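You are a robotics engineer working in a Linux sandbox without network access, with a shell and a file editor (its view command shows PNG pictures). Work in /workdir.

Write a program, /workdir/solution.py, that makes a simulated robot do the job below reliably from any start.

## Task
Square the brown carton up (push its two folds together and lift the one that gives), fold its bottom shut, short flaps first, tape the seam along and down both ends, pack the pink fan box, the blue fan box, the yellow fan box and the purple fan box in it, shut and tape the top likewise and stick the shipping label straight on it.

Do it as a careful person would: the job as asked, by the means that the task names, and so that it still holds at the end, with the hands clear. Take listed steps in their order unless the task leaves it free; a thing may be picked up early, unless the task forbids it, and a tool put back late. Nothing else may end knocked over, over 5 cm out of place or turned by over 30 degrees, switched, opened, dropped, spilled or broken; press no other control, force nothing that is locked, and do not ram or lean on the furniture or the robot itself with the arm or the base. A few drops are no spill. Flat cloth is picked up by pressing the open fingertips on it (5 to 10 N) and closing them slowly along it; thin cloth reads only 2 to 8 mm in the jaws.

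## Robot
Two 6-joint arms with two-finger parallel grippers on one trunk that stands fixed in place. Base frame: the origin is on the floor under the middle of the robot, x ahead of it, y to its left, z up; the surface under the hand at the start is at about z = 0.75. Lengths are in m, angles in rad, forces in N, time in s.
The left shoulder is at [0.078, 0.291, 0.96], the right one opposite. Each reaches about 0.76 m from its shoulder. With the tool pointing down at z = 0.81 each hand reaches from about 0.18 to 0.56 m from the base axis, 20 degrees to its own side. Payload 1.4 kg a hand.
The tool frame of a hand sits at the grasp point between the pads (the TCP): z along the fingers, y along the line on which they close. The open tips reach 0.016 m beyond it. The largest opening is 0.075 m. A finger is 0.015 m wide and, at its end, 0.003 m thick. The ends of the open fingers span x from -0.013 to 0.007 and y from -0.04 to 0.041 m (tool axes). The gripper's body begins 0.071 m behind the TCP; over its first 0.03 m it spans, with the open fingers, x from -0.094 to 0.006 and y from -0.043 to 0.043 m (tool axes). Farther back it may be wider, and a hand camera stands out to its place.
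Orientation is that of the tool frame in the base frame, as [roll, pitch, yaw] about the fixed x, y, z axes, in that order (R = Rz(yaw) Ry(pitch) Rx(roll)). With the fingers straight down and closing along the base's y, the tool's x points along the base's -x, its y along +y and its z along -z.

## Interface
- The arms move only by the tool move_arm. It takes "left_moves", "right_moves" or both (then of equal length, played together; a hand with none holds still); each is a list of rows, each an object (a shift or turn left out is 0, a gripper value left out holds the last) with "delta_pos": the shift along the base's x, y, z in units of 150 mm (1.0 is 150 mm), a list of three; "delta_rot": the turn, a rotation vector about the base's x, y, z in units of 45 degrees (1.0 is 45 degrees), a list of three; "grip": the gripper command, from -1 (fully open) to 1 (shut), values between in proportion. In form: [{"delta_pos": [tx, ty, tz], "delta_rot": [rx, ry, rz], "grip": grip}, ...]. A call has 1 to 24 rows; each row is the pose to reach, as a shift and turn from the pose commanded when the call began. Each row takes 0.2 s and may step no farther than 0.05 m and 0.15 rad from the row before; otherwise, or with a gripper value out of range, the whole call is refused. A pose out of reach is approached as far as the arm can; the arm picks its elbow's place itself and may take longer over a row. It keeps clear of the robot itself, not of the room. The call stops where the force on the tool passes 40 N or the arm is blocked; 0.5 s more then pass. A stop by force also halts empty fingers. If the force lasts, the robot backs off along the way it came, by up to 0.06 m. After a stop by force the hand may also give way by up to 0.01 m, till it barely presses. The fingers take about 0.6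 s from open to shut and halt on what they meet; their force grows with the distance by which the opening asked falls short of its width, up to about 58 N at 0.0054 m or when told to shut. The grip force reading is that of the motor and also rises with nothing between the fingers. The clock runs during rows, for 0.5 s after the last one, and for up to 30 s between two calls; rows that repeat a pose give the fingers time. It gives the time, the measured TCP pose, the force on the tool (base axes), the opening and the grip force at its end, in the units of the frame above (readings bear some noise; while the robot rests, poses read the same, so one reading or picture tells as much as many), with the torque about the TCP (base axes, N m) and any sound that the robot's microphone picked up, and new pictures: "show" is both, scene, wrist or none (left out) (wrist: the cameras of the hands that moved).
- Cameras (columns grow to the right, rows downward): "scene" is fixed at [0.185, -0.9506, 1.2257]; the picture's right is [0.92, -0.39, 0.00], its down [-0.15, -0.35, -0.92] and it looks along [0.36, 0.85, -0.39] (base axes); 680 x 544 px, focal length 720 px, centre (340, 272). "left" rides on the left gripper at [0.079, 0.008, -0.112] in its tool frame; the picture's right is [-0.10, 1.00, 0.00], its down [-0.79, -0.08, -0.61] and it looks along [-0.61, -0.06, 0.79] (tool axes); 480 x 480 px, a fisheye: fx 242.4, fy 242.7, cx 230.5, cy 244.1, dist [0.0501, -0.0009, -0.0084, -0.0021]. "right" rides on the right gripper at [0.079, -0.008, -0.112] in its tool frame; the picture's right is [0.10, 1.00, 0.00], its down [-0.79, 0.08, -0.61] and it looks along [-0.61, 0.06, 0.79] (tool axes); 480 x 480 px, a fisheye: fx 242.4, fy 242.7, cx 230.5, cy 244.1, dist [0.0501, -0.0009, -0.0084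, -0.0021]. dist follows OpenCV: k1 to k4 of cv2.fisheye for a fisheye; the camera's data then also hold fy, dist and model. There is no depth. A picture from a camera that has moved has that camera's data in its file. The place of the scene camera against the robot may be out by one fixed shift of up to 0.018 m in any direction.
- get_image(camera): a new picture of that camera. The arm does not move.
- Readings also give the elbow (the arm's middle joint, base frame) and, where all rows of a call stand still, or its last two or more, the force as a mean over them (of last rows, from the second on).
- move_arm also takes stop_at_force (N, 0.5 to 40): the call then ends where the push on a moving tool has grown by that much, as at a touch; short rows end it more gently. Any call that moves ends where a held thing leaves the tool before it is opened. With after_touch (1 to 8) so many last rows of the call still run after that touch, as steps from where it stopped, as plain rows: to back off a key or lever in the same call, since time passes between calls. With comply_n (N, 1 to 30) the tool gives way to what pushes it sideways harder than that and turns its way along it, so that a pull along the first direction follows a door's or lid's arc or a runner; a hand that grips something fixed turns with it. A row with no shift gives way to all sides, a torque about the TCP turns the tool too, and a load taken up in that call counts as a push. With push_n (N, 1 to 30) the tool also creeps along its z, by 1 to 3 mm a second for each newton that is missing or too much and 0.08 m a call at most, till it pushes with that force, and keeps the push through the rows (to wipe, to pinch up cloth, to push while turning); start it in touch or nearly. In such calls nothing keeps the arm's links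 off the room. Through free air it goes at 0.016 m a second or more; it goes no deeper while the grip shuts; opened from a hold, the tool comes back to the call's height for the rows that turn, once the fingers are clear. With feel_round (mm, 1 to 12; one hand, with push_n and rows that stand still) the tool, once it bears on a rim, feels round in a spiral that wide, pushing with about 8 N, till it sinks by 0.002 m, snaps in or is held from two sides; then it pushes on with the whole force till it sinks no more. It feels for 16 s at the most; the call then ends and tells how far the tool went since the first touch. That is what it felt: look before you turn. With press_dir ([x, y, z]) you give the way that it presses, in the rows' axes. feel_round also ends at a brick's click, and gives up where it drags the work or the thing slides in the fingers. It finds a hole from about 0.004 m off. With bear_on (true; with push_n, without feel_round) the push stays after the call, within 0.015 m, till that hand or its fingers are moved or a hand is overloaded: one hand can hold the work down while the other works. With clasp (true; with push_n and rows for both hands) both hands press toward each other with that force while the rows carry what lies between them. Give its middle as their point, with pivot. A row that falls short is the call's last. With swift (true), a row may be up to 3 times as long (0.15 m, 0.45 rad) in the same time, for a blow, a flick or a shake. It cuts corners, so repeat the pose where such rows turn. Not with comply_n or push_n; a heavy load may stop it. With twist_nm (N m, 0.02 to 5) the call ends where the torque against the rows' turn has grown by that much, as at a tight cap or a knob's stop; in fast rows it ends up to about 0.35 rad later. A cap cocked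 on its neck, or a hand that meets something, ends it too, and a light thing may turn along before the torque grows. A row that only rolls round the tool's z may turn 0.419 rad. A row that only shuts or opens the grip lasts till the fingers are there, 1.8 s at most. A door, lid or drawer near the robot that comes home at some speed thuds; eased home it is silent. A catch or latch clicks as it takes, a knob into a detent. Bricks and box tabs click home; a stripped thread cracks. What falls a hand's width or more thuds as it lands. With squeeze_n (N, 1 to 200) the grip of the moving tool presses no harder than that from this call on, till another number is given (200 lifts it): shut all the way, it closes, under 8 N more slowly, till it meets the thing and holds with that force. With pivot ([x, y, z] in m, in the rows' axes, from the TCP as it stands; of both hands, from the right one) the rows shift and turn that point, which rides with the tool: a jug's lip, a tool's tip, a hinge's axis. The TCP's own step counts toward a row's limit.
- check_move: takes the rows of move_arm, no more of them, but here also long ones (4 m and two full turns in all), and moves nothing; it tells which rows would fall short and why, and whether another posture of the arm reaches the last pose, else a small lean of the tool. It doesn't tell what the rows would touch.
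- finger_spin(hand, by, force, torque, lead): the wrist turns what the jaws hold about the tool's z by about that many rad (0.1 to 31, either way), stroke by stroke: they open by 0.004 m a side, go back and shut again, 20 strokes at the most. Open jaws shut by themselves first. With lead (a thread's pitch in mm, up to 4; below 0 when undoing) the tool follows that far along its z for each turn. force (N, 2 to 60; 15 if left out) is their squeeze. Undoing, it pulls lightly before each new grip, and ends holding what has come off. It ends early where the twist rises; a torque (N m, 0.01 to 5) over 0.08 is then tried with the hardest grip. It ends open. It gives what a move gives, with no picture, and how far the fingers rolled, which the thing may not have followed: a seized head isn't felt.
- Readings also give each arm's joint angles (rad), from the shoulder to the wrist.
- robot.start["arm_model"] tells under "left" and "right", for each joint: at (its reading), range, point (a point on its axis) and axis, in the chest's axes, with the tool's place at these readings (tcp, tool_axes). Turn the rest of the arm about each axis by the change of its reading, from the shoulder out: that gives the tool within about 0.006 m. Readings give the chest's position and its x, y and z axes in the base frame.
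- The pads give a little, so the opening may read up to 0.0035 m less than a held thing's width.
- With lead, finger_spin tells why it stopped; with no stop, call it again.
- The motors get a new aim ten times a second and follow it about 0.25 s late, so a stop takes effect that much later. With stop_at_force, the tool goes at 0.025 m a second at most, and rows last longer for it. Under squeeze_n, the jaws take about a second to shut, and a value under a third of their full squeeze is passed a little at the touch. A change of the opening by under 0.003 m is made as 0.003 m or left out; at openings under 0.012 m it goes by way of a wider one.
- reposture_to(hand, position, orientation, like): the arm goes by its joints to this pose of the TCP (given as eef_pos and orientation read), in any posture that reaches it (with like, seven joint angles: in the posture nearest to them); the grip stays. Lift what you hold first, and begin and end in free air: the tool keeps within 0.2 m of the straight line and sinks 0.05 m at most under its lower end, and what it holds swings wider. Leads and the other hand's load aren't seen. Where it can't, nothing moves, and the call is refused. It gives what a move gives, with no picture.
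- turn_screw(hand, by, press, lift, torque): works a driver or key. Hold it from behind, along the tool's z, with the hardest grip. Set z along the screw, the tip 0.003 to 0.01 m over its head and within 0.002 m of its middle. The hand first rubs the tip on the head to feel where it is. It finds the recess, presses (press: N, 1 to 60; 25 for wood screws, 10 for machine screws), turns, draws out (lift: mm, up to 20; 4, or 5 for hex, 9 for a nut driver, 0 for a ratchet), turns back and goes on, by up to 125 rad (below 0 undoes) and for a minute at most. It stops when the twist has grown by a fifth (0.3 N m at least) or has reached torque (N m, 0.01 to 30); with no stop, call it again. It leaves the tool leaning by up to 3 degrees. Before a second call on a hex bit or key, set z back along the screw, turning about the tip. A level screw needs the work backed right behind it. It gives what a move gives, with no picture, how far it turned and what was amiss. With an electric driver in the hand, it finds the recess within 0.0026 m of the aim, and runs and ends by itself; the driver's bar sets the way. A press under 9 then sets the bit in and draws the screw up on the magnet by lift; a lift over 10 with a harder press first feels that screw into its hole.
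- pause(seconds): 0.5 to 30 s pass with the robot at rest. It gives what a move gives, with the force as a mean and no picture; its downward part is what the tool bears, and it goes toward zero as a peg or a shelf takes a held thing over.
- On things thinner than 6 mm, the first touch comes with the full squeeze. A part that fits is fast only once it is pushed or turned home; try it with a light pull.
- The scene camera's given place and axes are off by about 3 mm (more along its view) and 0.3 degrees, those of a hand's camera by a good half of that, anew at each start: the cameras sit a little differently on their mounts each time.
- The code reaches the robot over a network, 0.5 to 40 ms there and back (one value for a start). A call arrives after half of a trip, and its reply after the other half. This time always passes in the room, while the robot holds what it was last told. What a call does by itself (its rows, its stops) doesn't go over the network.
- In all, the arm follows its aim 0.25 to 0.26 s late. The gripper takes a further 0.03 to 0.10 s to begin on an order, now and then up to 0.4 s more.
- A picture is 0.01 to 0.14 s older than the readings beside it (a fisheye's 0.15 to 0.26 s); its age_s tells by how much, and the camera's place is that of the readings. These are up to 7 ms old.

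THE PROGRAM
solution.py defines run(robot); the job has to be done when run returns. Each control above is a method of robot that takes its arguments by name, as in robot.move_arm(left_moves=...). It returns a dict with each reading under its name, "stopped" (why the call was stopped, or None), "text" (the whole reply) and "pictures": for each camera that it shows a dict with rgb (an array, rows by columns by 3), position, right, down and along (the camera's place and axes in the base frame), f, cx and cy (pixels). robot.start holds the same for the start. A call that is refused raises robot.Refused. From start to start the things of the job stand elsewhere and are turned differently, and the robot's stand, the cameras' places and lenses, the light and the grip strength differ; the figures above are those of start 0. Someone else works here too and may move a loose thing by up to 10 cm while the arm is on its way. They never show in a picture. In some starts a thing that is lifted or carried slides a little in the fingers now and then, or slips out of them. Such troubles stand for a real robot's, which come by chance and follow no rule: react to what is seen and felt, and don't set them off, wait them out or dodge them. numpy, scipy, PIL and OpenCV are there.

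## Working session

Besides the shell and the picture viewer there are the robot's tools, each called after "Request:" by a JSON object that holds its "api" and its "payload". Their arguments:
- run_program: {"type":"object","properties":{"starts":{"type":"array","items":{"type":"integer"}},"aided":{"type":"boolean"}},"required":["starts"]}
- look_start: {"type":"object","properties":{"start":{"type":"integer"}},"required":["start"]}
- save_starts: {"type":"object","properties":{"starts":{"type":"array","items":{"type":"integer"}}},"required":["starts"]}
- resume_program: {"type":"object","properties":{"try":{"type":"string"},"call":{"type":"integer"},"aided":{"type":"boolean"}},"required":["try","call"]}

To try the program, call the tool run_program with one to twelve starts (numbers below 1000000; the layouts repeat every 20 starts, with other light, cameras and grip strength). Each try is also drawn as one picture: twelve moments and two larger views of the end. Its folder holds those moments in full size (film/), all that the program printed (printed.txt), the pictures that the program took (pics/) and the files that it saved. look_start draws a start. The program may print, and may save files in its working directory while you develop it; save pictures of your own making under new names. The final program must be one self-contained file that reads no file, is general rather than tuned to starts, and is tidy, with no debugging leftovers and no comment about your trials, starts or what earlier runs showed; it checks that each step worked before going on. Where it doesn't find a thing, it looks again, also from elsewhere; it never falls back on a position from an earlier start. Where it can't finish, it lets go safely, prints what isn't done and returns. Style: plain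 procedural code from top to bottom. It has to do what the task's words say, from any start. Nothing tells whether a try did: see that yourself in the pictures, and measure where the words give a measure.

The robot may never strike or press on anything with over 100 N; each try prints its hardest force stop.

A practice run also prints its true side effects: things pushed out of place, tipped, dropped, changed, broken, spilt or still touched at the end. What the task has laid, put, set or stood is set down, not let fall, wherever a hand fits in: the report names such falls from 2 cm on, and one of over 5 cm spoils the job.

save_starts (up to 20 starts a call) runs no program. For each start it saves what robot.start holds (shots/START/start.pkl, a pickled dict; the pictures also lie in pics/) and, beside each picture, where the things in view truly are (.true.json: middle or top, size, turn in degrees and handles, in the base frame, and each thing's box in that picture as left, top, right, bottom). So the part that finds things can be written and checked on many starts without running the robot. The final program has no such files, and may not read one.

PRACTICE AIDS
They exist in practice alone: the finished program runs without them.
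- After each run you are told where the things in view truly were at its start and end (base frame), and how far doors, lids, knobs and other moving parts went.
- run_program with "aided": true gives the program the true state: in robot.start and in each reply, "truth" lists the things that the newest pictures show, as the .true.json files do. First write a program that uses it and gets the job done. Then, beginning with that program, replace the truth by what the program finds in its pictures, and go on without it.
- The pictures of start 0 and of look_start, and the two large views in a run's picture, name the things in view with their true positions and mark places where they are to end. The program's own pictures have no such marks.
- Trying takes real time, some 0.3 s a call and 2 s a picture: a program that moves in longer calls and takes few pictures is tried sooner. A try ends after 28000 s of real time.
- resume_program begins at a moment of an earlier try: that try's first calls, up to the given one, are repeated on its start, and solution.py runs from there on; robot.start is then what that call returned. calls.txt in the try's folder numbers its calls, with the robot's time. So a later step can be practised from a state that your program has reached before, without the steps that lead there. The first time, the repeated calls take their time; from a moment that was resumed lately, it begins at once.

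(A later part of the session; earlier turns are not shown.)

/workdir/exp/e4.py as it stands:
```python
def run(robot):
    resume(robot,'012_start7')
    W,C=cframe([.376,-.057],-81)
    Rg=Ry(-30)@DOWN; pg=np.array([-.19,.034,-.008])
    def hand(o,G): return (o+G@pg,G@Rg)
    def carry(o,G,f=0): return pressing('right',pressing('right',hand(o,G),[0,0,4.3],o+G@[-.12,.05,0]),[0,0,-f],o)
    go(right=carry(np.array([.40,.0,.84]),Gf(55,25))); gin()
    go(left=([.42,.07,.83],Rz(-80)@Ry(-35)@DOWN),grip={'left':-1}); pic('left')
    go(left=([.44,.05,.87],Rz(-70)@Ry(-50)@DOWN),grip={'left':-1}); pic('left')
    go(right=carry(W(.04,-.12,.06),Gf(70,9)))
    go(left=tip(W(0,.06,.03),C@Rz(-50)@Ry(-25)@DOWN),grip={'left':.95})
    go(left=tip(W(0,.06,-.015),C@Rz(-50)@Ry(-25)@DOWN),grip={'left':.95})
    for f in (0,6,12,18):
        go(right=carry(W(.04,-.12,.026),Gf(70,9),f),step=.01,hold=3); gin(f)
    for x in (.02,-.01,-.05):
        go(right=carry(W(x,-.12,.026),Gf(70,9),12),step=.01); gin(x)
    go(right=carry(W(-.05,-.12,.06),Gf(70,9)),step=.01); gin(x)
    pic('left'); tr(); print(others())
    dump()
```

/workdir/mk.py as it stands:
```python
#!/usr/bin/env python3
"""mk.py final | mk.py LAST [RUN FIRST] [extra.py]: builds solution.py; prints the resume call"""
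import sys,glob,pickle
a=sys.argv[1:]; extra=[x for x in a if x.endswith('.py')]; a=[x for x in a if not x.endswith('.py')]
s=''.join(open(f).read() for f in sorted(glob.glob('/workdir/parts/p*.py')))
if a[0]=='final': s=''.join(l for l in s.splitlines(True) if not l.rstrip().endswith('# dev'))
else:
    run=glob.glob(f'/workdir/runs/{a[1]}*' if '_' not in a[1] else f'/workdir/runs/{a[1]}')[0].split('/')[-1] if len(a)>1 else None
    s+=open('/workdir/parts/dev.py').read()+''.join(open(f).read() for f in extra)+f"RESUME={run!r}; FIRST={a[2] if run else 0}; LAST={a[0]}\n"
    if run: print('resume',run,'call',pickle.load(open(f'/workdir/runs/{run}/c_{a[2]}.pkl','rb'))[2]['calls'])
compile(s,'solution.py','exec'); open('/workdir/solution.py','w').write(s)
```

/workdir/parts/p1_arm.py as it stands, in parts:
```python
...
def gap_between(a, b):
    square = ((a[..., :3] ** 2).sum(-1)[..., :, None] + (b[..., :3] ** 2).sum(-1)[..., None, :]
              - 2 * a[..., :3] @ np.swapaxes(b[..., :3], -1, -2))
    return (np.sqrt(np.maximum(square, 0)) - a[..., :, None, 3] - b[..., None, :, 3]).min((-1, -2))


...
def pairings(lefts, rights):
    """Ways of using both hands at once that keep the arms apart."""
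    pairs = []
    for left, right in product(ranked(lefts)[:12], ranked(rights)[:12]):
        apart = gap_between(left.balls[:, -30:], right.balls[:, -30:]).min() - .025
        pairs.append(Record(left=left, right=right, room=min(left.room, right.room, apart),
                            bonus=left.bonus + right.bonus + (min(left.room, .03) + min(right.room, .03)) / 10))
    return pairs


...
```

```bash
cd /workdir && cat parts/p2_cam.py parts/p3_see.py
```

```text
# ---------------------------------------------------------------- cameras and self-calibration

USUAL_ERRORS = np.array([[0, 0, 0, 0, 0, 0], [.8, .8, .65, 5, 5, 5], [2.5, 3.5, 3, 3, 3, 3]]) / 1000
ERROR_SPREAD = np.array([[5, 6, 6, 25, 25, 20], [.3, .3, .3, 2, 2, 2], [1, 1, 1, 2, 2, 1]]) / 1000
USUAL_BASE = vec(0, 0, 0, 0, -.016, 0)
BASE_SPREAD = vec(.003, .002, .002, .005, .005, .001)
MOUNT_SPREAD = vec(.001, .001, .001, .0025, .0025, .0025)
VIEW_SPREAD = vec(.0007, .0007, .0005, .002, .002, .003)
OWN_HAND = np.array([(150, 195), (315, 195), (400, 290), (400, 400), (340, 480), (130, 480), (55, 400), (55, 290)])


def newest_view(hand):
    """The picture that a hand's camera has just taken, with all that is needed to place it."""
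    picture = link.reply['pictures'][hand]
    q, terms = read_joints(hand)
    p, R, _ = hand_at(hand, q)
    view = Record(hand=hand, rgb=picture['rgb'], q=q, terms=terms, lens=R.T @ (picture['position'] - p),
                  tilt=R.T @ np.column_stack([picture['right'], picture['down'], picture['along']]),
                  focal=vec(picture['f'], picture['fy']), centre=vec(picture['cx'], picture['cy']),
                  dist=np.r_[picture['dist'][::-1], 1], opening=jaws(hand),
                  balls=np.vstack([shape_now(h)[0] for h in HANDS]))
    place_view(view)
    return view


def place_view(view):
    """Sets a view's true place. Gives how that changes with the errors of the joints, the base and the mount."""
    arm = arms[view.hand]
    p, R, J = corrected(view.hand, view.q, view.terms)
    view.at, view.axes = p + R @ (view.lens + arm.mount[:3]), R @ turned(arm.mount[3:]) @ view.tilt
    view.tool = p, R
    J[:3] += np.cross(J[3:].T, view.at - p).T
    by_base = np.eye(6)
    by_base[:3, 3:] = np.cross(view.at - SHOULDER[view.hand], np.eye(3))
    return np.hstack([J * term for term in view.terms] + [by_base, np.kron(np.eye(2), R)])


def snap(*hands):
    """New views from these hands, at rest."""
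    move(show='wrist', **{hand: arms[hand].goal for hand in hands})
    return [newest_view(hand) for hand in hands]


def pixels_of(view, points):
    local = (np.asarray(points) - view.at) @ view.axes
    off = np.hypot(local[..., 0], local[..., 1]) + 1e-12
    angle = np.minimum(np.arctan2(off, local[..., 2]), 1.4)
    return view.centre + view.focal * local[..., :2] * (angle * np.polyval(view.dist, angle ** 2) / off)[..., None]


def lens_rays(view, pixels):
    flat = (pixels - view.centre) / view.focal
    angle = off = np.linalg.norm(flat, axis=-1, keepdims=True) + 1e-12
    for _ in range(6):
        angle = np.minimum(off / np.polyval(view.dist, angle ** 2), 1.4)
    return np.concatenate([flat * np.sin(angle) / off, np.cos(angle)], -1)


def shared_features(views):
    """Spots seen in two views: the numbers of both views and the ray in each camera's axes."""
    mask = cv2.circle(np.zeros(views[0].rgb.shape[:2], np.uint8), (235, 242), 262, 255, -1)
    cv2.fillPoly(mask, [OWN_HAND], 0)
    sift, seen, pairs = cv2.SIFT_create(1200, contrastThreshold=.015), [], []
    for number, view in enumerate(views):
        spots, looks = sift.detectAndCompute(cv2.cvtColor(view.rgb, cv2.COLOR_RGB2GRAY), mask)
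        if len(spots) > 20:
            rays = lens_rays(view, np.array([spot.pt for spot in spots]) - .25)
            seen.append((number, rays, np.sqrt(looks / looks.sum(1, keepdims=True))))
    for (a, rays_a, looks_a), (b, rays_b, looks_b) in product(seen, seen):
        base = views[b].at - views[a].at
        if a >= b or np.linalg.norm(base) < .03:
            continue
        alike = looks_a @ looks_b.T
        match = alike.argmax(1)
        unlike = np.sqrt(np.maximum(1 - np.partition(alike, -2, axis=1)[:, -2:], 0))
        skew = (np.cross(unit(base), rays_a @ views[a].axes.T) * (rays_b[match] @ views[b].axes.T)).sum(1)
        good = (unlike[:, 1] < .8 * unlike[:, 0]) & (alike.argmax(0)[match] == np.arange(len(match))) & (abs(skew) < .2)
        if good.sum() < 14:
            continue
        here, there = rays_a[good], rays_b[match[good]]
        fits = cv2.findEssentialMat(here[:, :2] / here[:, 2:], there[:, :2] / there[:, 2:], np.eye(3),
                                    cv2.RANSAC, .999, .006)[1]
        if fits is not None and fits.sum() >= max(12, good.sum() / 2):
            pairs += [(a, b, *rays) for rays, fit in zip(zip(here, there), fits) if fit]
    return [np.array(column) for column in zip(*pairs)]


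def calibrate(views):
    """Finds the errors of the joint readings that make the rays to shared spots meet. Gives these spots."""
    shared = shared_features(views)
    if not shared:
        return np.zeros((0, 3))
    a, b, rays_a, rays_b = shared
    count, own = len(views), USUAL_ERRORS.size + 12
    prior = np.r_[np.tile(np.r_[ERROR_SPREAD.ravel(), BASE_SPREAD, MOUNT_SPREAD], 2), np.tile(VIEW_SPREAD, count)] ** -2
    x = np.zeros(len(prior))
    entries = np.repeat(np.arange(len(a)), 12), np.hstack([6 * n[:, None] + np.arange(6) for n in (a, b)]).ravel()
    for tolerance in (.05, .03, .02, .01, .01, .005, .005, .003, .002, .002, .002, .002, .002):
        for hand, values in zip(HANDS, x[:2 * own].reshape(2, -1, 6)):
            arm = arms[hand]
            arm.errors, arm.base, arm.mount = USUAL_ERRORS + values[:3], USUAL_BASE + values[3], values[4]
        effect = np.hstack([np.zeros((6 * count, 2 * own)), np.eye(6 * count)])
        for n, view in enumerate(views):
            first = own * HANDS.index(view.hand)
            effect[6 * n:6 * n + 6, first:first + own] = place_view(view)
        strays = x[2 * own:].reshape(-1, 6)
        at = np.array([view.at for view in views]) + strays[:, :3]
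        axes = Rotation.from_rotvec(strays[:, 3:]).as_matrix() @ np.array([view.axes for view in views])
        u, v = np.einsum('nij,nj->ni', axes[a], rays_a), np.einsum('nij,nj->ni', axes[b], rays_b)
        base, normal = unit(at[b] - at[a]), np.cross(u, v)
        skew = (base * normal).sum(1, keepdims=True)
        scale = np.sqrt((np.cross(base, u) ** 2 + np.cross(base, v) ** 2).sum(1, keepdims=True))
        by_shift = (normal - base * skew) / np.linalg.norm(at[b] - at[a], axis=1, keepdims=True)
        slopes = np.hstack([-by_shift, np.cross(u, np.cross(v, base)), by_shift, np.cross(v, np.cross(base, u))]) / scale
        miss = skew / scale
        weight = 1 / (1 + (miss / tolerance) ** 2) / tolerance
        J = sparse.csr_matrix(((slopes * weight).ravel(), entries), (len(a), 6 * count))
        x = x - np.linalg.solve(effect.T @ (J.T @ J).toarray() @ effect + np.diag(prior),
                                effect.T @ (J.T @ (miss * weight).ravel()) + prior * x)
    spread = (normal ** 2).sum(1) + 1e-12
    spots = at[a] + u * ((np.cross(at[b] - at[a], v) * normal).sum(1) / spread)[:, None]
    return spots[(abs(miss[:, 0]) < .004) & (spread > .04)]


def level(spots, views):
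    """Tilts and lifts both arms' frames till the spots on the table and on the things lie at their known heights."""
    spots = spots[(abs(spots - [.45, -.1, .785]) < [.3, .55, .06]).all(1)]
    cells = np.unique((spots[:, :2] / .04).round(), axis=0, return_inverse=True, return_counts=True)
    weights = cells[2][cells[1].ravel()] ** -.5
    above = spots[:, 2:] - TABLE - vec(0, FLAT_TOP, BOX[2], FEEDER[2])
    middle = vec(.06, 0, .96)
    levers = np.c_[np.ones(len(spots)), spots[:, 1], middle[0] - spots[:, 0]]
    spread = vec(.002, .006, .007)

    def rate(x):
        return weights @ np.exp(-((above + (levers @ x)[:, None]) / .004) ** 2).sum(1) - ((x / spread) ** 2).sum()

    x = climb(rate, max(np.array(list(product((-2, -1, 0, 1, 2), repeat=3))) * spread, key=rate), spread / 2)
    tilt = vec(x[1], x[2], 0)
    for hand in HANDS:
        arms[hand].base = arms[hand].base + np.r_[x[0] * UP + np.cross(tilt, SHOULDER[hand] - middle), tilt]
    for view in views:
        place_view(view)


# ---------------------------------------------------------------- colours and outlines

TINTS = {'brown': (.26, -.31), 'orange': (.48, -.8), 'yellow': (.19, -.85), 'red': (1.06, -.09), 'pink': (.38, .09),
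         'purple': (.4, .5), 'blue': (-.32, .28), 'floor': (-.14, -.09)}
CORNERS = np.array(list(product((-1, 1), repeat=3)), float)
EDGE_POINTS = np.array([p for p in product(np.linspace(-1, 1, 6), repeat=3) if (np.abs(p) == 1).sum() >= 2])
RIM_POINTS = np.array([Rx(angle) @ [0, 1, s] for angle in range(0, 360, 90) for s in np.arange(-1, 1, .4)])


def tint_of(rgb):
    """Log ratios of red and blue to green, which stay the same in light and shade."""
    logs = np.log(cv2.GaussianBlur(rgb.astype(np.float32), (0, 0), .9) + 3)
    return logs[..., ::2] - logs[..., 1:2]


def sampled(view, image, points):
    at = pixels_of(view, points).astype(np.float32)
    flat = at.reshape(-1, at.shape[-2], 2)
    return cv2.remap(image, flat[..., 0], flat[..., 1], cv2.INTER_LINEAR).reshape(at.shape[:-1] + image.shape[2:])


def hidden(view):
    """The pixels that may show the robot itself or lie outside the lens."""
    mask = np.ones(view.rgb.shape[:2], np.uint8)
    cv2.circle(mask, tuple(view.centre.astype(int)), int(view.focal[0] * 1.08), 0, -1)
    cv2.fillPoly(mask, [OWN_HAND[2:]], 1)
    local = (view.balls[:, :3] - view.at) @ view.axes
    far = np.linalg.norm(local, axis=1)
    ahead = (local[:, 2] > .25 * far) & (far > .06)
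    sizes = view.focal[0] * 1.25 * np.arcsin(np.minimum((view.balls[:, 3] + .004) / far, 1))
    for at, size in zip(pixels_of(view, view.balls[ahead, :3]), sizes[ahead]):
        cv2.circle(mask, tuple(at.astype(int)), int(size), 1, -1)
    return mask > 0


def learn_grey(views):
    """Notes the tint and the lightness of the bare table in each hand's camera."""
    spots = np.array(list(product(np.arange(.25, .7, .01), np.arange(-.6, .3, .01), [TABLE])))
    for hand in HANDS:
        seen = np.vstack([sampled(v, np.dstack([tint_of(v.rgb), np.log(np.float32(v.rgb.min(-1)) + 3)]), spots)
                          [sampled(v, np.float32(~hidden(v)), spots) > .9] for v in views if v.hand == hand])
        middle = np.zeros(3)
        for reach in (.3, .2, .12, .08, .06, .05):
            middle = np.median(seen[np.linalg.norm((seen - middle)[:, :2], axis=1) < reach], axis=0)
        arms[hand].grey, arms[hand].light = middle[:2], middle[2]


def evidence(view, colours):
    """For each pixel: 1 where it has one of the colours, -1 where it is bare, and near 0 where they may be hidden."""
    if not hasattr(view, 'colour'):
        tint = tint_of(view.rgb) - np.float32(arms[view.hand].grey)
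        pure = np.float32(list(TINTS.values()))
        along = tint @ pure.T
        share = along / (pure ** 2).sum(1)
        kept = np.clip(share, np.float32([.68 if name == 'orange' else 0 for name in TINTS]), 1.45)
        view.colour = (kept ** 2 * (pure ** 2).sum(1) - 2 * kept * along).argmin(-1)
        view.share = np.take_along_axis(share, view.colour[..., None], -1)[..., 0] * (view.colour < len(TINTS) - 1)
        view.trust = np.clip(cv2.blur(view.rgb.max(-1), (3, 3)) / np.float32(20) - .8, 0, 1)
        view.hidden = hidden(view)
    score = np.clip(view.share * 4 - 2, -1, 1)
    wanted = np.isin(view.colour, [list(TINTS).index(name) for name in colours])
    score = np.where(wanted, score, np.minimum(score, -.3))
    return np.float32(np.where(view.hidden, np.maximum(score, 0), score) * view.trust)


def solid(shape):
    centre, R, half = shape
    return centre + (EDGE_POINTS * half) @ R.T


def plate(shape):
    """The rim of a block that is thin along its x."""
    centre, R, half = shape
    return centre + (RIM_POINTS * half) @ R.T


def drum(centre, R, radius, height):
    rim = np.array([(radius * cos(a), radius * sin(a), s * height / 2) for a in range(0, 360, 18) for s in (-1, 1)])
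    return centre + rim @ R.T


def silhouette(view, bodies):
    """The pixels covered by plates and convex bodies."""
    mask = np.zeros(view.rgb.shape[:2], np.uint8)
    pixels = (pixels_of(view, np.vstack(bodies)) * 16).astype(np.int32)
    for points in np.split(pixels, np.cumsum([len(body) for body in bodies])[:-1]):
        cv2.fillPoly(mask, [points if len(points) == len(RIM_POINTS) else cv2.convexHull(points)], 1, cv2.LINE_8, 4)
    return mask


def climb(rate, start, steps, halvings=4):
    """Pattern search for the values that rate best."""
    x, steps = np.array(start, float), np.array(steps, float)
    best = rate(x)
    for _ in range(halvings + 1):
        for _ in range(12):
            before = x
            for change in list(np.diag(steps)[steps > 0]) + [None]:
                for trial in (x + change, x - change) if change is not None else (2 * x - before,):
                    score = rate(trial)
                    if score > best:
                        x, best = trial, score
                        break
            if x is before:
                break
        steps = steps / 2
    return x


def covered(views, images, bodies):
    return sum(cv2.sumElems(cv2.copyTo(image, silhouette(view, bodies)))[0] for view, image in zip(views, images))


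def fit(model, start, steps, views, images, spread=np.inf):
    """The values for which a model's outline best covers the evidence, and how well it does (up to 1)."""
    x = climb(lambda x: covered(views, images, model(x)) - 20 * (((x - start) / spread) ** 2).sum(), start, steps)
    inside = np.concatenate([image[silhouette(view, model(x)) > 0] for view, image in zip(views, images)])
    return x, inside.sum() / (abs(inside).sum() + 100)


def spot_from_above(views, images, size, height):
    """Where (x, y, heading) a level rectangle of this size at this height shows best in the images."""
    cell = .005
    grid = np.stack(np.meshgrid(np.arange(.1, .9, cell), np.arange(-.75, .6, cell), [height], indexing='ij'), -1)[:, :, 0]
    votes = np.array([sampled(view, image, grid) for view, image in zip(views, images)])
    plan = votes.sum(0) / (abs(votes).sum(0) + .5)
    reach = int(np.hypot(*size) / 2 / cell) + 1
    around = np.stack(np.meshgrid(*[np.arange(-reach, reach + 1) * cell] * 2, indexing='ij'), -1)
    found = []
    for angle in range(-90, 90, 6):
        stencil = np.float32(np.clip((np.array(size) / 2 - abs(around @ Rz(angle)[:2, :2])) / cell + .5, 0, 1).prod(-1))
        score = cv2.filter2D(plan, -1, stencil / stencil.sum(), borderType=cv2.BORDER_CONSTANT)
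        found.append((score.max(), *grid.reshape(-1, 3)[score.argmax(), :2], angle))
    return np.array(max(found)[1:])


def look(hand, points, earlier=(), steepness=45):
    """Takes a free hand to where its camera sees the points well, from another side than the earlier views."""
    q = np.random.default_rng(len(earlier)).uniform(LOW + [1.2, .6, .7, .15, .2, .15], HIGH - [1.2, .7, .15, .15, .2, .15],
                                                    (30000, 6))
    q[0] = here = joints_for(hand, *arms[hand].goal[:2])[0]
    q[1::2] = here + (q[1::2] - here) * .4
    marks = arm_shape(hand, q, 0, Record(balls=np.c_[LENS[hand] + np.eye(4, 3), np.zeros(4)]))[:, :4, :3]
    lens, axes = marks[:, 3], marks[:, :3] - marks[:, 3:]
    sight = points - lens[:, None]
    local = unit(sight @ axes.transpose(0, 2, 1))
    down, across = np.degrees(np.arctan2(-local[..., 0], local[..., 2])), np.degrees(np.arcsin(local[..., 1]))
    shown = (np.hypot(down - 37, across) < 53) & ((down < 29) | (abs(across) > down / 2 + 12))
    toward = points.mean(0) - lens
    score = (3 * shown.mean(1) - 3 * abs(np.linalg.norm(toward, axis=1) - .3) - np.linalg.norm((q - here) * SWEEP, axis=1)
             - abs(np.degrees(np.arcsin(-unit(toward)[:, 2])) - steepness) / 40)
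    for view in earlier:
        score += np.minimum(np.linalg.norm(unit(toward) - unit(points.mean(0) - view.at), axis=1), 1)
    order = np.argsort(-score)[:500]
    balls, neighbour = arm_shape(hand, q[order], jaws(hand), arms[hand].load), shape_now(OTHER[hand])
    room = np.min([gap_to_blocks(balls, obstacles() + [TABLE_TOP]), gap_between(balls, neighbour) - .025,
                   gap_to_robot(balls)], axis=0)
    order = order[room > .02][:60]
    for n in order:
        way = lens[n] + np.linspace(.2, .9, 8)[:, None] * sight[n, :, None]
        score[n] -= 2 * (gap_between(np.pad(way, [(0, 0), (0, 0), (0, 1)]), neighbour) < .005).mean()
    for n in order[np.argsort(-score[order])]:
        goal = hand_at(hand, q[n])[:2]
        if np.allclose(joints_for(hand, *goal)[0], q[n]) and joints_for(hand, *goal)[1] > .05:
            travel(hand, goal)
            return snap(hand)
    return []


def look_around(points, hands=HANDS, steepness=45, earlier=()):
    views = list(earlier)
    for hand in hands:
        views += look(hand, points, views, steepness)
    return views


def corners_of(shape):
    centre, R, half = shape
    return centre + (CORNERS * half) @ R.T
```

```bash
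cd /workdir && cat parts/p4_things.py dry.py off.py
```

```text
# ---------------------------------------------------------------- the things on the table

REST = {'left': (50, -25, 125, 45, 0, 0), 'right': (-35, -25, 125, 45, 0, 0)}
TOUR = {'left': [(35, 35, 95, 80, -40, -30), (15, 35, 90, 55, -60, -80), (45, 50, 55, 15, -70, 35),
                 (-60, 60, 60, -40, 35, -60), (-45, 45, 55, 70, 35, 90), (-60, -35, 110, 60, 10, 55),
                 (-35, -20, 100, 75, 20, -90), (0, -30, 150, 45, -60, -105), (45, 0, 160, -40, -75, 95)],
        'right': [(60, -20, 110, 75, -25, 105), (35, -20, 110, 75, -20, -90), (60, 5, 125, 30, -50, -105),
                  (55, 30, 95, 75, -45, -40), (60, 50, 50, 35, -65, 95), (-15, 40, 70, 75, 50, -105),
                  (-40, -5, 105, 65, 20, 0), (-40, 10, 130, 55, 60, 75), (-45, 10, 150, -75, 20, -40)]}
BOXES = ('pink', 'blue', 'yellow', 'purple')
FLAT = vec(.272, .416, .011)
LABEL = vec(.114, .076, 0)
ROLL_AT, HANDLE_AT, HANDLE = vec(-.105, .059, 0), vec(-.235, .034, 0), vec(.13, .022, .034)
GUN_HEIGHT = TABLE + .029
GUN_COLOURS = ('red', 'orange')


def obstacles(*but):
    return [b for name, thing in things.items() if name not in but for b in thing.blocks]


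def rest(*hands):
    for hand in hands:
        travel(hand, hand_at(hand, np.radians(REST[hand]))[:2])


def box_at(x, y, angle, z=TABLE + BOX[2] / 2):
    return Record(at=vec(x, y, z), angle=angle, R=Rz(angle), blocks=[block([x, y, z], Rz(angle), BOX)])


def gun_at(at, R):
    """The gun's origin is the middle of its roller; its x runs from the handle to there, its y toward the roll."""
    parts = ((ROLL_AT, [.1, .1, .058]), ([-.03, .01, 0], [.085, .05, .058]), (HANDLE_AT, HANDLE))
    return Record(at=at, R=R, angle=heading(R[:, 0]), handle=at + R @ HANDLE_AT,
                  blocks=[block(at + R @ centre, R, size) for centre, size in parts])


def gun_lying(x, y, angle):
    """The gun on its side, with the middle of its handle at x, y."""
    return gun_at(vec(x, y, GUN_HEIGHT) - Rz(angle) @ HANDLE_AT, Rz(angle))


def gun_bodies(gun):
    return [solid(gun.blocks[2]), drum(gun.at + gun.R @ ROLL_AT, gun.R, .053, .05)]


def label_at(x, y, angle):
    """The label on its feeder; its x points away from the end that hangs over."""
    at, R = vec(x, y, TABLE + FEEDER[2]), Rz(angle)
    return Record(at=at, R=R, angle=angle, blocks=[block(at + R @ [.027, 0, -FEEDER[2] / 2], R, FEEDER), block(at, R, LABEL)])


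def flat_at(x, y, angle):
    return Record(at=vec(x, y, TABLE), angle=angle, R=Rz(angle), blocks=[block([x, y, TABLE + .0065], Rz(angle), FLAT)])


def leaflet_block(foot, middle, angle=0, width=.44):
    R = Rz(angle) @ Ry(30)
    return block(vec(foot, middle, TABLE) + R @ [.1, 0, .153], R, [.2, width, .306])


def find_box(colour, views):
    images = [cv2.morphologyEx(evidence(view, [colour]), cv2.MORPH_CLOSE, np.ones((5, 5))) for view in views]
    start = spot_from_above(views, images, BOX[:2], TABLE + .03)
    x, match = fit(lambda x: [solid(box_at(*x).blocks[0])], start, [.006, .006, 6], views, images)
    return box_at(*x), match


def find_flat(views):
    images = [evidence(view, ['brown']) for view in views]
    start = spot_from_above(views, images, FLAT[:2], TABLE + FLAT_TOP)
    x, match = fit(lambda x: [solid(block(flat_at(*x).at + Rz(x[2]) @ (FLAT * [u, v, 0] + .0065 * UP), Rz(x[2]), FLAT / [2, 3, 1]))
                              for u, v in product((-.25, .25), (-1 / 3, 0, 1 / 3))], start, [.004, .004, 2], views, images)
    return flat_at(*x), match


def find_gun(views):
    images = [evidence(view, GUN_COLOURS) for view in views]
    roll = np.r_[spot_from_above(views, images, (.08, .08), GUN_HEIGHT + .02)[:2], 0]

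    def lying(x):
        return gun_lying(*(vec(x[0], x[1], 0) + Rz(x[2]) @ (HANDLE_AT - ROLL_AT))[:2], x[2])

    start = max(([*roll[:2], angle] for angle in range(-180, 180, 8)),
                key=lambda x: covered(views, images, gun_bodies(lying(x))[:1]))
    x, match = fit(lambda x: gun_bodies(lying(x)), start, [.004, .004, 3], views, images)
    return lying(x), match


def whiteness(view):
    """1 where a pixel is much lighter than the table, -1 where it is not."""
    light = np.log(cv2.GaussianBlur(view.rgb.min(-1).astype(np.float32), (0, 0), .7) + 3)
    light = cv2.morphologyEx(light, cv2.MORPH_CLOSE, np.ones((5, 5))) - arms[view.hand].light
    score = np.clip((light - .25) * 5, -1, 1)
    return np.float32(np.where(hidden(view), np.maximum(score, 0), score))


def find_label(views):
    images = [whiteness(view) * (1 - silhouette(view, [solid(things['leaflet'].blocks[0])])) for view in views]
    x, y, angle = spot_from_above(views, images, LABEL[:2], TABLE + FEEDER[2])
    x, match = fit(lambda x: [solid(label_at(*x).blocks[1])], (x, y, angle), [.004, .004, 4], views, images)
    return label_at(*x), match


def find_leaflet(spots):
    """The leaning board with the instructions, from the many spots on its print."""
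    spots = spots[(abs(spots - [.8, .05, .92]) < [.3, .4, .08]).all(1)]
    foot = spots[:, 0] - (spots[:, 2] - TABLE) * np.tan(np.radians(30))
    on = abs(foot - np.median(foot)) < .025
    slope, base = np.polyfit(spots[on, 1], foot[on], 1)
    middle = np.percentile(spots[on, 1], [2, 98]).mean() - .005
    return Record(blocks=[leaflet_block(base + slope * middle - .003, middle, -np.degrees(slope))])


def find_table(views):
    """The table's near and left edges: beyond them lies the green floor. The next work place is at its right end."""
    xs, ys = np.arange(.16, .56, .005), np.arange(-.5, .5, .005)
    grid = np.stack(np.meshgrid(xs, ys, [TABLE], indexing='ij'), -1)[:, :, 0]
    votes, floor = [], np.float32(TINTS['floor'])
    for view in views:
        tint = cv2.blur(tint_of(view.rgb) - arms[view.hand].grey, (3, 3))
        share = tint @ floor / (floor @ floor)
        lit = np.log(view.rgb.min(-1) + 3.) > arms[view.hand].light - .6
        score = np.where(lit | (np.linalg.norm(tint, axis=-1) > .3), 1, 0) - 2. * (abs(share - 1.1) < .6) * (abs(tint @ [.54, -.84]) < .12)
        votes.append(sampled(view, np.float32(score * ~hidden(view)), grid))
    plan = np.sum(votes, 0) / (np.abs(votes).sum(0) + .5) - .2
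    total = plan[::-1].cumsum(0)[::-1].cumsum(1)
    near, left = np.unravel_index(total.argmax(), total.shape)
    return Record(near=xs[near], left=ys[left], blocks=[block([.6, ys[left] - 1.18, TABLE], np.eye(3), [1, .4, .3])])


def survey():
    """Looks all over the table with both hands, calibrates the arms and finds the things."""
    things['unknown'] = Record(blocks=[block([.6, 0, .79], np.eye(3), [.9, 1.3, .1]), leaflet_block(.54, 0, width=1.2),
                                       block([.6, -.9, TABLE], np.eye(3), [1, .6, .3])])
    rest(*HANDS)
    views = []
    for hand in HANDS:
        for angles in TOUR[hand]:
            travel(hand, hand_at(hand, np.radians(angles))[:2])
            views += snap(hand)
        rest(hand)
    spots = calibrate(views)
    level(spots, views)
    keep('survey', views, spots)  # dev
    take_stock(views, spots)


def take_stock(views, spots):
    learn_grey(views)
    things.clear()
    things.update(leaflet=find_leaflet(spots), table=find_table(views))
    found = {colour: find_box(colour, views) for colour in BOXES}
    found.update(carton=find_flat(views), gun=find_gun(views), label=find_label(views))
    for name, (thing, match) in found.items():
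        things[name] = thing
        thing.match = match  # dev


"""dry.py: runs solution.py on a mock robot that follows its commands exactly"""
import sys,pickle,os
os.makedirs('/tmp/dry_start0',exist_ok=True); os.chdir('/tmp/dry_start0'); open('dev.txt','w')
exec(compile(open('/workdir/solution.py').read(),'solution.py','exec'))
r0=pickle.load(open('/workdir/shots/0/start.pkl','rb'))
if RESUME:
    n=pickle.load(open(f'/workdir/runs/{RESUME}/c_{FIRST}.pkl','rb'))[2]['calls']
    r0.update([r for r in pickle.load(open(f'/workdir/runs/{RESUME}/log.pkl','rb')) if 'left_eef_pos' in r and r['call']<=n+1][-1])
class M:
    start=r0; Refused=KeyError
    def move_arm(s,**a):
        r=dict(link.reply); r['stopped']=None; r['text']=''
        for h in HANDS:
            if h+'_moves' in a:
                p,R=last=arms[h].sent
                for row in a[h+'_moves']:
                    now=p+np.array(row['delta_pos'])*.15,turned(np.array(row['delta_rot'])*np.pi/4)@R
                    assert np.linalg.norm(now[0]-last[0])<=.05 and np.linalg.norm(turn_of(now[1]@last[1].T))<=.15,'row too long'
                    last=now
                r[h+'_eef_pos']=list(now[0]); r[h+'_orientation']=list(Rotation.from_matrix(now[1]).as_euler('xyz')); n=len(a[h+'_moves'])
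                if 'grip' in row: r[h+'_gripper_width']=(1-row['grip'])*.0375
        r['t']+=n*.2+.5
        return r
    def pause(s,**a): return link.reply
def keep(*a): pass
if len(sys.argv)>1: exec(sys.argv[1])
run(M()); print(open('dev.txt').read())
"""offline helpers: from off import *"""
import glob,pickle,sys,time
for _f in sorted(glob.glob('/workdir/parts/p*.py')): exec(compile(open(_f).read(),_f,'exec'))
np.set_printoptions(precision=3,suppress=True,linewidth=200)
def I(v,k=1): return ','.join('%.0f'%(x*k) for x in np.ravel(v))
def old_views(run):
    L=pickle.load(open(f'/workdir/runs/{run}/log.pkl','rb')); connect(Record(start=L[0])); V=[]; T={}
    for r in L:
        for t in r.get('truth',[]): T[t['name']]=t
        for h in HANDS:
            if h in r.get('pictures',{}): link.reply=r; V.append(newest_view(h))
    return V,T
def outline(im,view,b,col=(255,0,255),k=1):
    c,R,h=b
    for ax in range(3):
        for s,t in product((-1,1),(-1,1)):
            P=np.roll(np.c_[np.linspace(-1,1,12),np.full(12,s),np.full(12,t)],ax,1)*h@R.T+c
            cv2.polylines(im,[((pixels_of(view,P)+.5)*k*16-8).astype(np.int32)],False,col,1,cv2.LINE_AA,4)
def sheet(ims,cols,name='a',scale=1):
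    h=max(i.shape[0] for i in ims); w=max(i.shape[1] for i in ims); W=np.zeros((h*((len(ims)+cols-1)//cols),w*cols,3),np.uint8)
    for k,i in enumerate(ims): W[k//cols*h:k//cols*h+i.shape[0],k%cols*w:k%cols*w+i.shape[1]]=i if i.ndim==3 else i[...,None]
    cv2.imwrite(f'/workdir/pics/{name}.png',cv2.resize(W,None,fx=scale,fy=scale,interpolation=cv2.INTER_AREA)[...,::-1])
def kept(path):
    K=pickle.load(open(path,'rb')); arms.clear(); arms.update(K['arms']); things.clear(); things.update(K['things'])
    for v in K['views']: v.rgb=cv2.imdecode(v.rgb,1)
    return Record(**K)
def keep(*a): pass
def say(*a): print(*a)
note=say
def surveyed(s): return kept(glob.glob(f'/workdir/runs/03[67]_start{s}/k*survey.pkl')[0])
def top_view(views,z,x0=.1,x1=.95,y0=-.85,y1=.55,cell=.004):
    g=np.stack(np.meshgrid(np.arange(x1,x0,-cell),np.arange(y1,y0,-cell),[z],indexing='ij'),-1)[:,:,0]
    A=np.array([np.where(sampled(v,np.float32(~hidden(v)),g)[...,None]>.9,sampled(v,v.rgb,g),np.nan) for v in views])
    import warnings; warnings.simplefilter('ignore')
    return np.nan_to_num(np.nanmedian(A,0)).astype(np.uint8)
```

```bash
cd /workdir && python3 - <<'E'
import re
p='parts/p1_arm.py'; s=open(p).read()
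s=s.replace("""        apart = gap_between(left.balls[:, -30:], right.balls[:, -30:]).min() - .025
""","""        both = min(len(left.poses), len(right.poses))
        apart = gap_between(left.balls[:both, -30:], right.balls[:both, -30:]).min() - .025
""")
open(p,'w').write(s)
E
./mk.py 1 036_start7 1; python3 dry.py "see_carton=lambda **k:0"; cat t9.py; cat last.py; cat lay.py | head -30
```

```text
resume 036_start7 call 47
#47 == 1 square_up t=117
#51 touch -6,-6 -0.015 0 0.013869712219783618 C 393,-141,757 y9/1 up90 old  F -0,0,0 -2,1,-1
#52 raised -0,0,-0 C 393,-141,757 y9/1 up90 old  F -0,0,0 -2,1,-1
#53 2 -5,7,-7 -0,0,-0 C 393,-141,757 y9/1 up90 old  F -0,0,0 -2,1,-1
#54 2 4,-29,16 -13,35,8 C 393,-141,757 y9/1 up90 old  F -0,0,0 -2,1,-1
#55 5 9,-62,42 -24,66,18 C 393,-141,757 y9/1 up90 old  F -0,0,0 -2,1,-1
#56 8 11,-92,71 -36,94,29 C 393,-141,757 y9/1 up90 old  F -0,0,0 -2,1,-1
#57 15 11,-81,60 -31,82,23 C 393,-141,757 y9/1 up90 old  F -0,0,0 -2,1,-1
#58 25 8,-54,35 -21,56,11 C 393,-141,757 y9/1 up90 old  F -0,0,0 -2,1,-1
#59 40 1,-21,10 -10,24,3 C 393,-141,757 y9/1 up90 old  F -0,0,0 -2,1,-1
#60 55 -3,-4,-1 -4,9,0 C 393,-141,757 y9/1 up90 old  F -0,0,0 -2,1,-1
#61 75 -5,2,-4 -2,4,-0 C 393,-141,757 y9/1 up90 old  F -0,0,0 -2,1,-1
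#62 92 -5,7,-7 0,-0,-0 C 393,-141,757 y9/1 up90 old  F -0,0,0 -2,1,-1
#65 over C 393,-141,757 y9/1 up90 old  F -0,0,0 -2,1,-1
#66 back C 393,-141,757 y9/1 up90 old  F -0,0,0 -2,1,-1
#67 END t=147

from off import *
def load(s):
    a,t,D,x=pickle.load(open(glob.glob(f'runs/03[67]_start{s}')[0]+'/c_1.pkl','rb')); arms.update(a); things.clear(); things.update(t)
for s in range(20):
    load(s); print(s,[I(max(c.room for c in squaring_options(things['carton'],h,obstacles('carton'))),1000) for h in HANDS],end='; ')
#!/usr/bin/env python3
"""last.py run cam n cols scale [crop]"""
import glob,subprocess,sys
run,cam,n,cols,sc=sys.argv[1:6]; crop='@'+sys.argv[6] if len(sys.argv)>6 else ''
f=sorted(glob.glob(f'/workdir/runs/{run}*/pics/*{cam}.png'),key=lambda x:int(x.split('/')[-1].split('_')[0]))
f=f[-int(n):] if ':' not in n else f[slice(*[int(x) if x else None for x in n.split(':')])]
subprocess.run(['/workdir/mont.py','a',cols,sc]+[x+crop for x in f])
import json,glob,numpy as np
def layout(s):
    T={}
    for f in glob.glob(f'/workdir/shots/{s}/pics/*.true.json'):
        j=json.load(open(f))
        for t in (j if isinstance(j,list) else j.get('things',j.get('truth'))): T[t['name']]=t
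    return T
if __name__=='__main__':
    import cv2
    W=np.full((4*260,5*300,3),255,np.uint8)
    for s in range(20):
        T=layout(s); ox,oy=s%5*300,s//5*260
        def P(p): return (int(ox+120-p[1]*240),int(oy+250-p[0]*240))
        def box(c,yaw,x0,x1,y0,y1,col):
            a=np.radians(yaw); R=np.array([[np.cos(a),-np.sin(a)],[np.sin(a),np.cos(a)]])
            cv2.polylines(W,[np.array([P(np.array(c[:2])+R@q) for q in ((x0,y0),(x1,y0),(x1,y1),(x0,y1))])],True,col,1)
        box((0,0),0,0,.165,-.43,.43,(0,0,0)); cv2.putText(W,str(s),(ox+5,oy+20),0,.6,(0,0,0))
        cv2.circle(W,P((.42,-.12)),2,(0,160,0),-1)
        for n,t in T.items():
            if n=='brown carton': box(t['centre'],t['yaw']+90,-.135,.135,-.29,.12,(0,100,160))
            if 'fan box' in n: box(t['centre'],t['yaw'],-.0625,.0625,-.025,.025,(200,0,200))
            if 'label' in n: box(t['centre'],t['yaw'],-.057,.057,-.038,.11,(200,0,0))
            if 'gun' in n:
                for b in ((-.065,.065,-.012,.012),(.077,.183,-.028,.078),(.18,.248,-.047,0)): box(t['handles'][0],t['yaw'],*b,(0,0,255))
            if 'leaflet' in n: box(t['centre'],t['yaw'],-.21,.21,-.097,.097,(120,120,120))
        print(s,T.get('carton leaflet',{}).get('centre',[])[:2],T['brown carton']['centre'][0],[n[:4] for n in ('pink fan box','blue fan box','yellow fan box','purple fan box','shipping label','red tape gun') if n not in T],end='; ')
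    cv2.imwrite('pics/a.png',W)
```

Request:
{"api": "resume_program", "payload": {"try": "036_start7", "call": 47, "aided": true}}

```text
start 7: the program ran to its end; ended at 157 s after 28 calls; force stops 0; side effects: none; picture: runs/038_start7/film.png
truly, at the start (base frame, m): brown carton middle [0.376, -0.057, 0.752], turned -81.0 degrees; pink fan box middle [0.393, 0.149, 0.77], turned 171.0 degrees; brown carton inside top [0.332, -0.064, 0.838], turned -81.0 degrees; blue fan box middle [0.352, 0.269, 0.77], turned 172.0 degrees; yellow fan box middle [0.578, 0.168, 0.77], turned -1.0 degrees; purple fan box middle [0.614, -0.007, 0.77], turned -91.0 degrees; shipping label middle [0.702, -0.299, 0.825], turned -86.0 degrees; brown carton front bottom flap middle [0.283, -0.071, 0.752], turned to 0.0 degrees (shut 90.0, open 0.0); brown carton left bottom flap middle [0.281, -0.036, 0.759], turned to 0.0 degrees (shut 90.0, open 0.0); brown carton left wall middle [0.37, -0.022, 0.759], turned to 2.0 degrees (shut 90.0, open 0.0); brown carton back bottom flap middle [0.309, -0.239, 0.762], turned to 0.0 degrees (shut 90.0, open 0.0); brown carton back wall middle [0.402, -0.225, 0.762], turned to 178.0 degrees (shut 90.0, open 0.0); brown carton left top flap middle [0.459, -0.009, 0.759], turned to 0.0 degrees (shut 90.0, open 0.0); brown carton front top flap middle [0.468, -0.043, 0.752], turned to 0.0 degrees (shut 90.0, open 0.0); brown carton right bottom flap middle [0.318, -0.273, 0.755], turned to -0.0 degrees (shut 90.0, open 0.0); brown carton right wall middle [0.407, -0.26, 0.755], turned to 2.0 degrees (shut 90.0, open 0.0)
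truly, at the end (base frame, m): brown carton middle [0.384, -0.088, 0.752], turned -79.0 degrees; pink fan box middle [0.393, 0.149, 0.77], turned 171.0 degrees; brown carton inside top [0.34, -0.096, 0.838], turned -79.0 degrees; blue fan box middle [0.352, 0.269, 0.77], turned 172.0 degrees; yellow fan box middle [0.578, 0.168, 0.77], turned -1.0 degrees; purple fan box middle [0.614, -0.007, 0.77], turned -91.0 degrees; shipping label middle [0.702, -0.299, 0.825], turned -86.0 degrees; brown carton back bottom flap middle [0.323, -0.272, 0.762], turned to 0.0 degrees (shut 90.0, open 0.0); brown carton back wall middle [0.415, -0.255, 0.762], turned to 178.0 degrees (shut 90.0, open 0.0); brown carton right bottom flap middle [0.333, -0.306, 0.755], turned to 0.1 degrees (shut 90.0, open 0.0); brown carton front bottom flap middle [0.291, -0.105, 0.752], turned to 0.1 degrees (shut 90.0, open 0.0); brown carton right wall middle [0.422, -0.29, 0.755], turned to 2.0 degrees (shut 90.0, open 0.0); brown carton left bottom flap middle [0.289, -0.07, 0.759], turned to 0.0 degrees (shut 90.0, open 0.0); brown carton left wall middle [0.377, -0.054, 0.759], turned to 2.0 degrees (shut 90.0, open 0.0); brown carton back top flap middle [0.507, -0.238, 0.762], turned to 0.0 degrees (shut 90.0, open 0.0); brown carton right top flap middle [0.51, -0.273, 0.755], turned to 0.1 degrees (shut 90.0, open 0.0)
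truly, parts that move: brown carton front bottom flap turns from 90 (shut) to 0 (open) degrees: 0 at the start, 0 to 0.1 on the way, 0.1 at the end; brown carton left bottom flap turns from 90 (shut) to 0 (open) degrees: 0 at the start, 0 to 0 on the way, 0 at the end; brown carton left wall turns from 90 (shut) to 0 (open) degrees: 2 at the start, 2 to 2 on the way, 2 at the end; brown carton back bottom flap turns from 90 (shut) to 0 (open) degrees: 0 at the start, 0 to 0 on the way, 0 at the end; brown carton back wall turns from 90 (shut) to 0 (open) degrees: 178 at the start, 178 to 178 on the way, 178 at the end; brown carton left top flap turns from 90 (shut) to 0 (open) degrees: 0 at the start, 0 to 0 on the way, 0 at the end; brown carton front top flap turns from 90 (shut) to 0 (open) degrees: 0 at the start, 0 to 0.1 on the way, 0.1 at the end; brown carton right bottom flap turns from 90 (shut) to 0 (open) degrees: -0 at the start, -0 to 0.1 on the way, 0.1 at the end
```

```bash
cd /workdir && cat runs/038_start7/dev.txt; ls runs/038_start7 runs/038_start7/film; ls exp; grep -n "def square" -A28 exp/e4.py exp/e5.py | head -70
```

```text
#47 == 1 square_up t=117
#53 touch 5,3 -0.015 0 0.013869712219783618 C 393,-141,757 y9/1 up90   F -3,5,12 -0,-1,6
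#56 raised 0,-0,10 C 393,-141,757 y9/1 up90   F -4,4,12 -2,0,0
#57 2 3,8,-0 1,-3,1 C 393,-139,757 y9/1 up90   F -1,4,8 -1,-1,-0
#58 2 -2,3,-0 3,3,5 C 394,-137,757 y10/1 up90   F -1,8,7 1,-5,-0
#59 5 10,-59,39 -19,64,20 C 404,-172,757 y11/1 up90   F 1,-0,2 0,-0,-0
#60 8 11,-88,64 -32,92,32 C 404,-172,757 y11/1 up90   F 1,-2,-1 -2,0,1
#61 15 10,-84,59 -27,81,23 C 404,-172,757 y11/1 up90   F 1,0,-1 0,-0,-0
#62 25 9,-57,37 -19,57,13 C 404,-172,757 y11/1 up90   F 1,-0,0 -1,1,-1
#63 40 3,-24,12 -7,24,4 C 404,-172,757 y11/1 up90   F -1,0,0 0,0,-0
#64 55 -3,-8,-0 -2,8,1 C 404,-172,757 y11/1 up90   F 1,-0,1 0,-1,0
#65 75 -3,-8,-0 1,3,2 C 404,-172,757 y11/1 up90   F -1,-0,3 1,-0,-0
#66 92 -3,-7,-0 3,-1,1 C 404,-172,757 y11/1 up90   F -0,-2,2 -0,-1,-0
#69 over C 404,-172,757 y11/1 up90   F -0,-1,-0 -1,0,0
#70 back C 404,-172,757 y11/1 up90   F 1,-1,1 -3,1,-1
#75 seen 404,-174,755 y11 s182 0,0,0,0 0.97 C 404,-172,757 y11/1 up90   F 0,1,-0 0,-1,1
#75 END t=157
runs/038_start7:
c_1.pkl
c_2.pkl
calls.txt
dev.txt
film
film.png
k0075_carton.pkl
log.pkl
pics
printed.txt
solution.py

runs/038_start7/film:
00_0s.png
01_12s.png
02_24s.png
03_39s.png
04_50s.png
05_66s.png
06_81s.png
07_95s.png
08_112s.png
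09_128s.png
10_143s.png
11_157s.png
e1.py
e10.py
e11.py
e12.py
e13.py
e14.py
e15.py
e16.py
e17.py
e18.py
e19.py
e2.py
e20.py
e21.py
e22.py
e3.py
e4.py
e5.py
e6.py
e7.py
e8.py
e9.py
```

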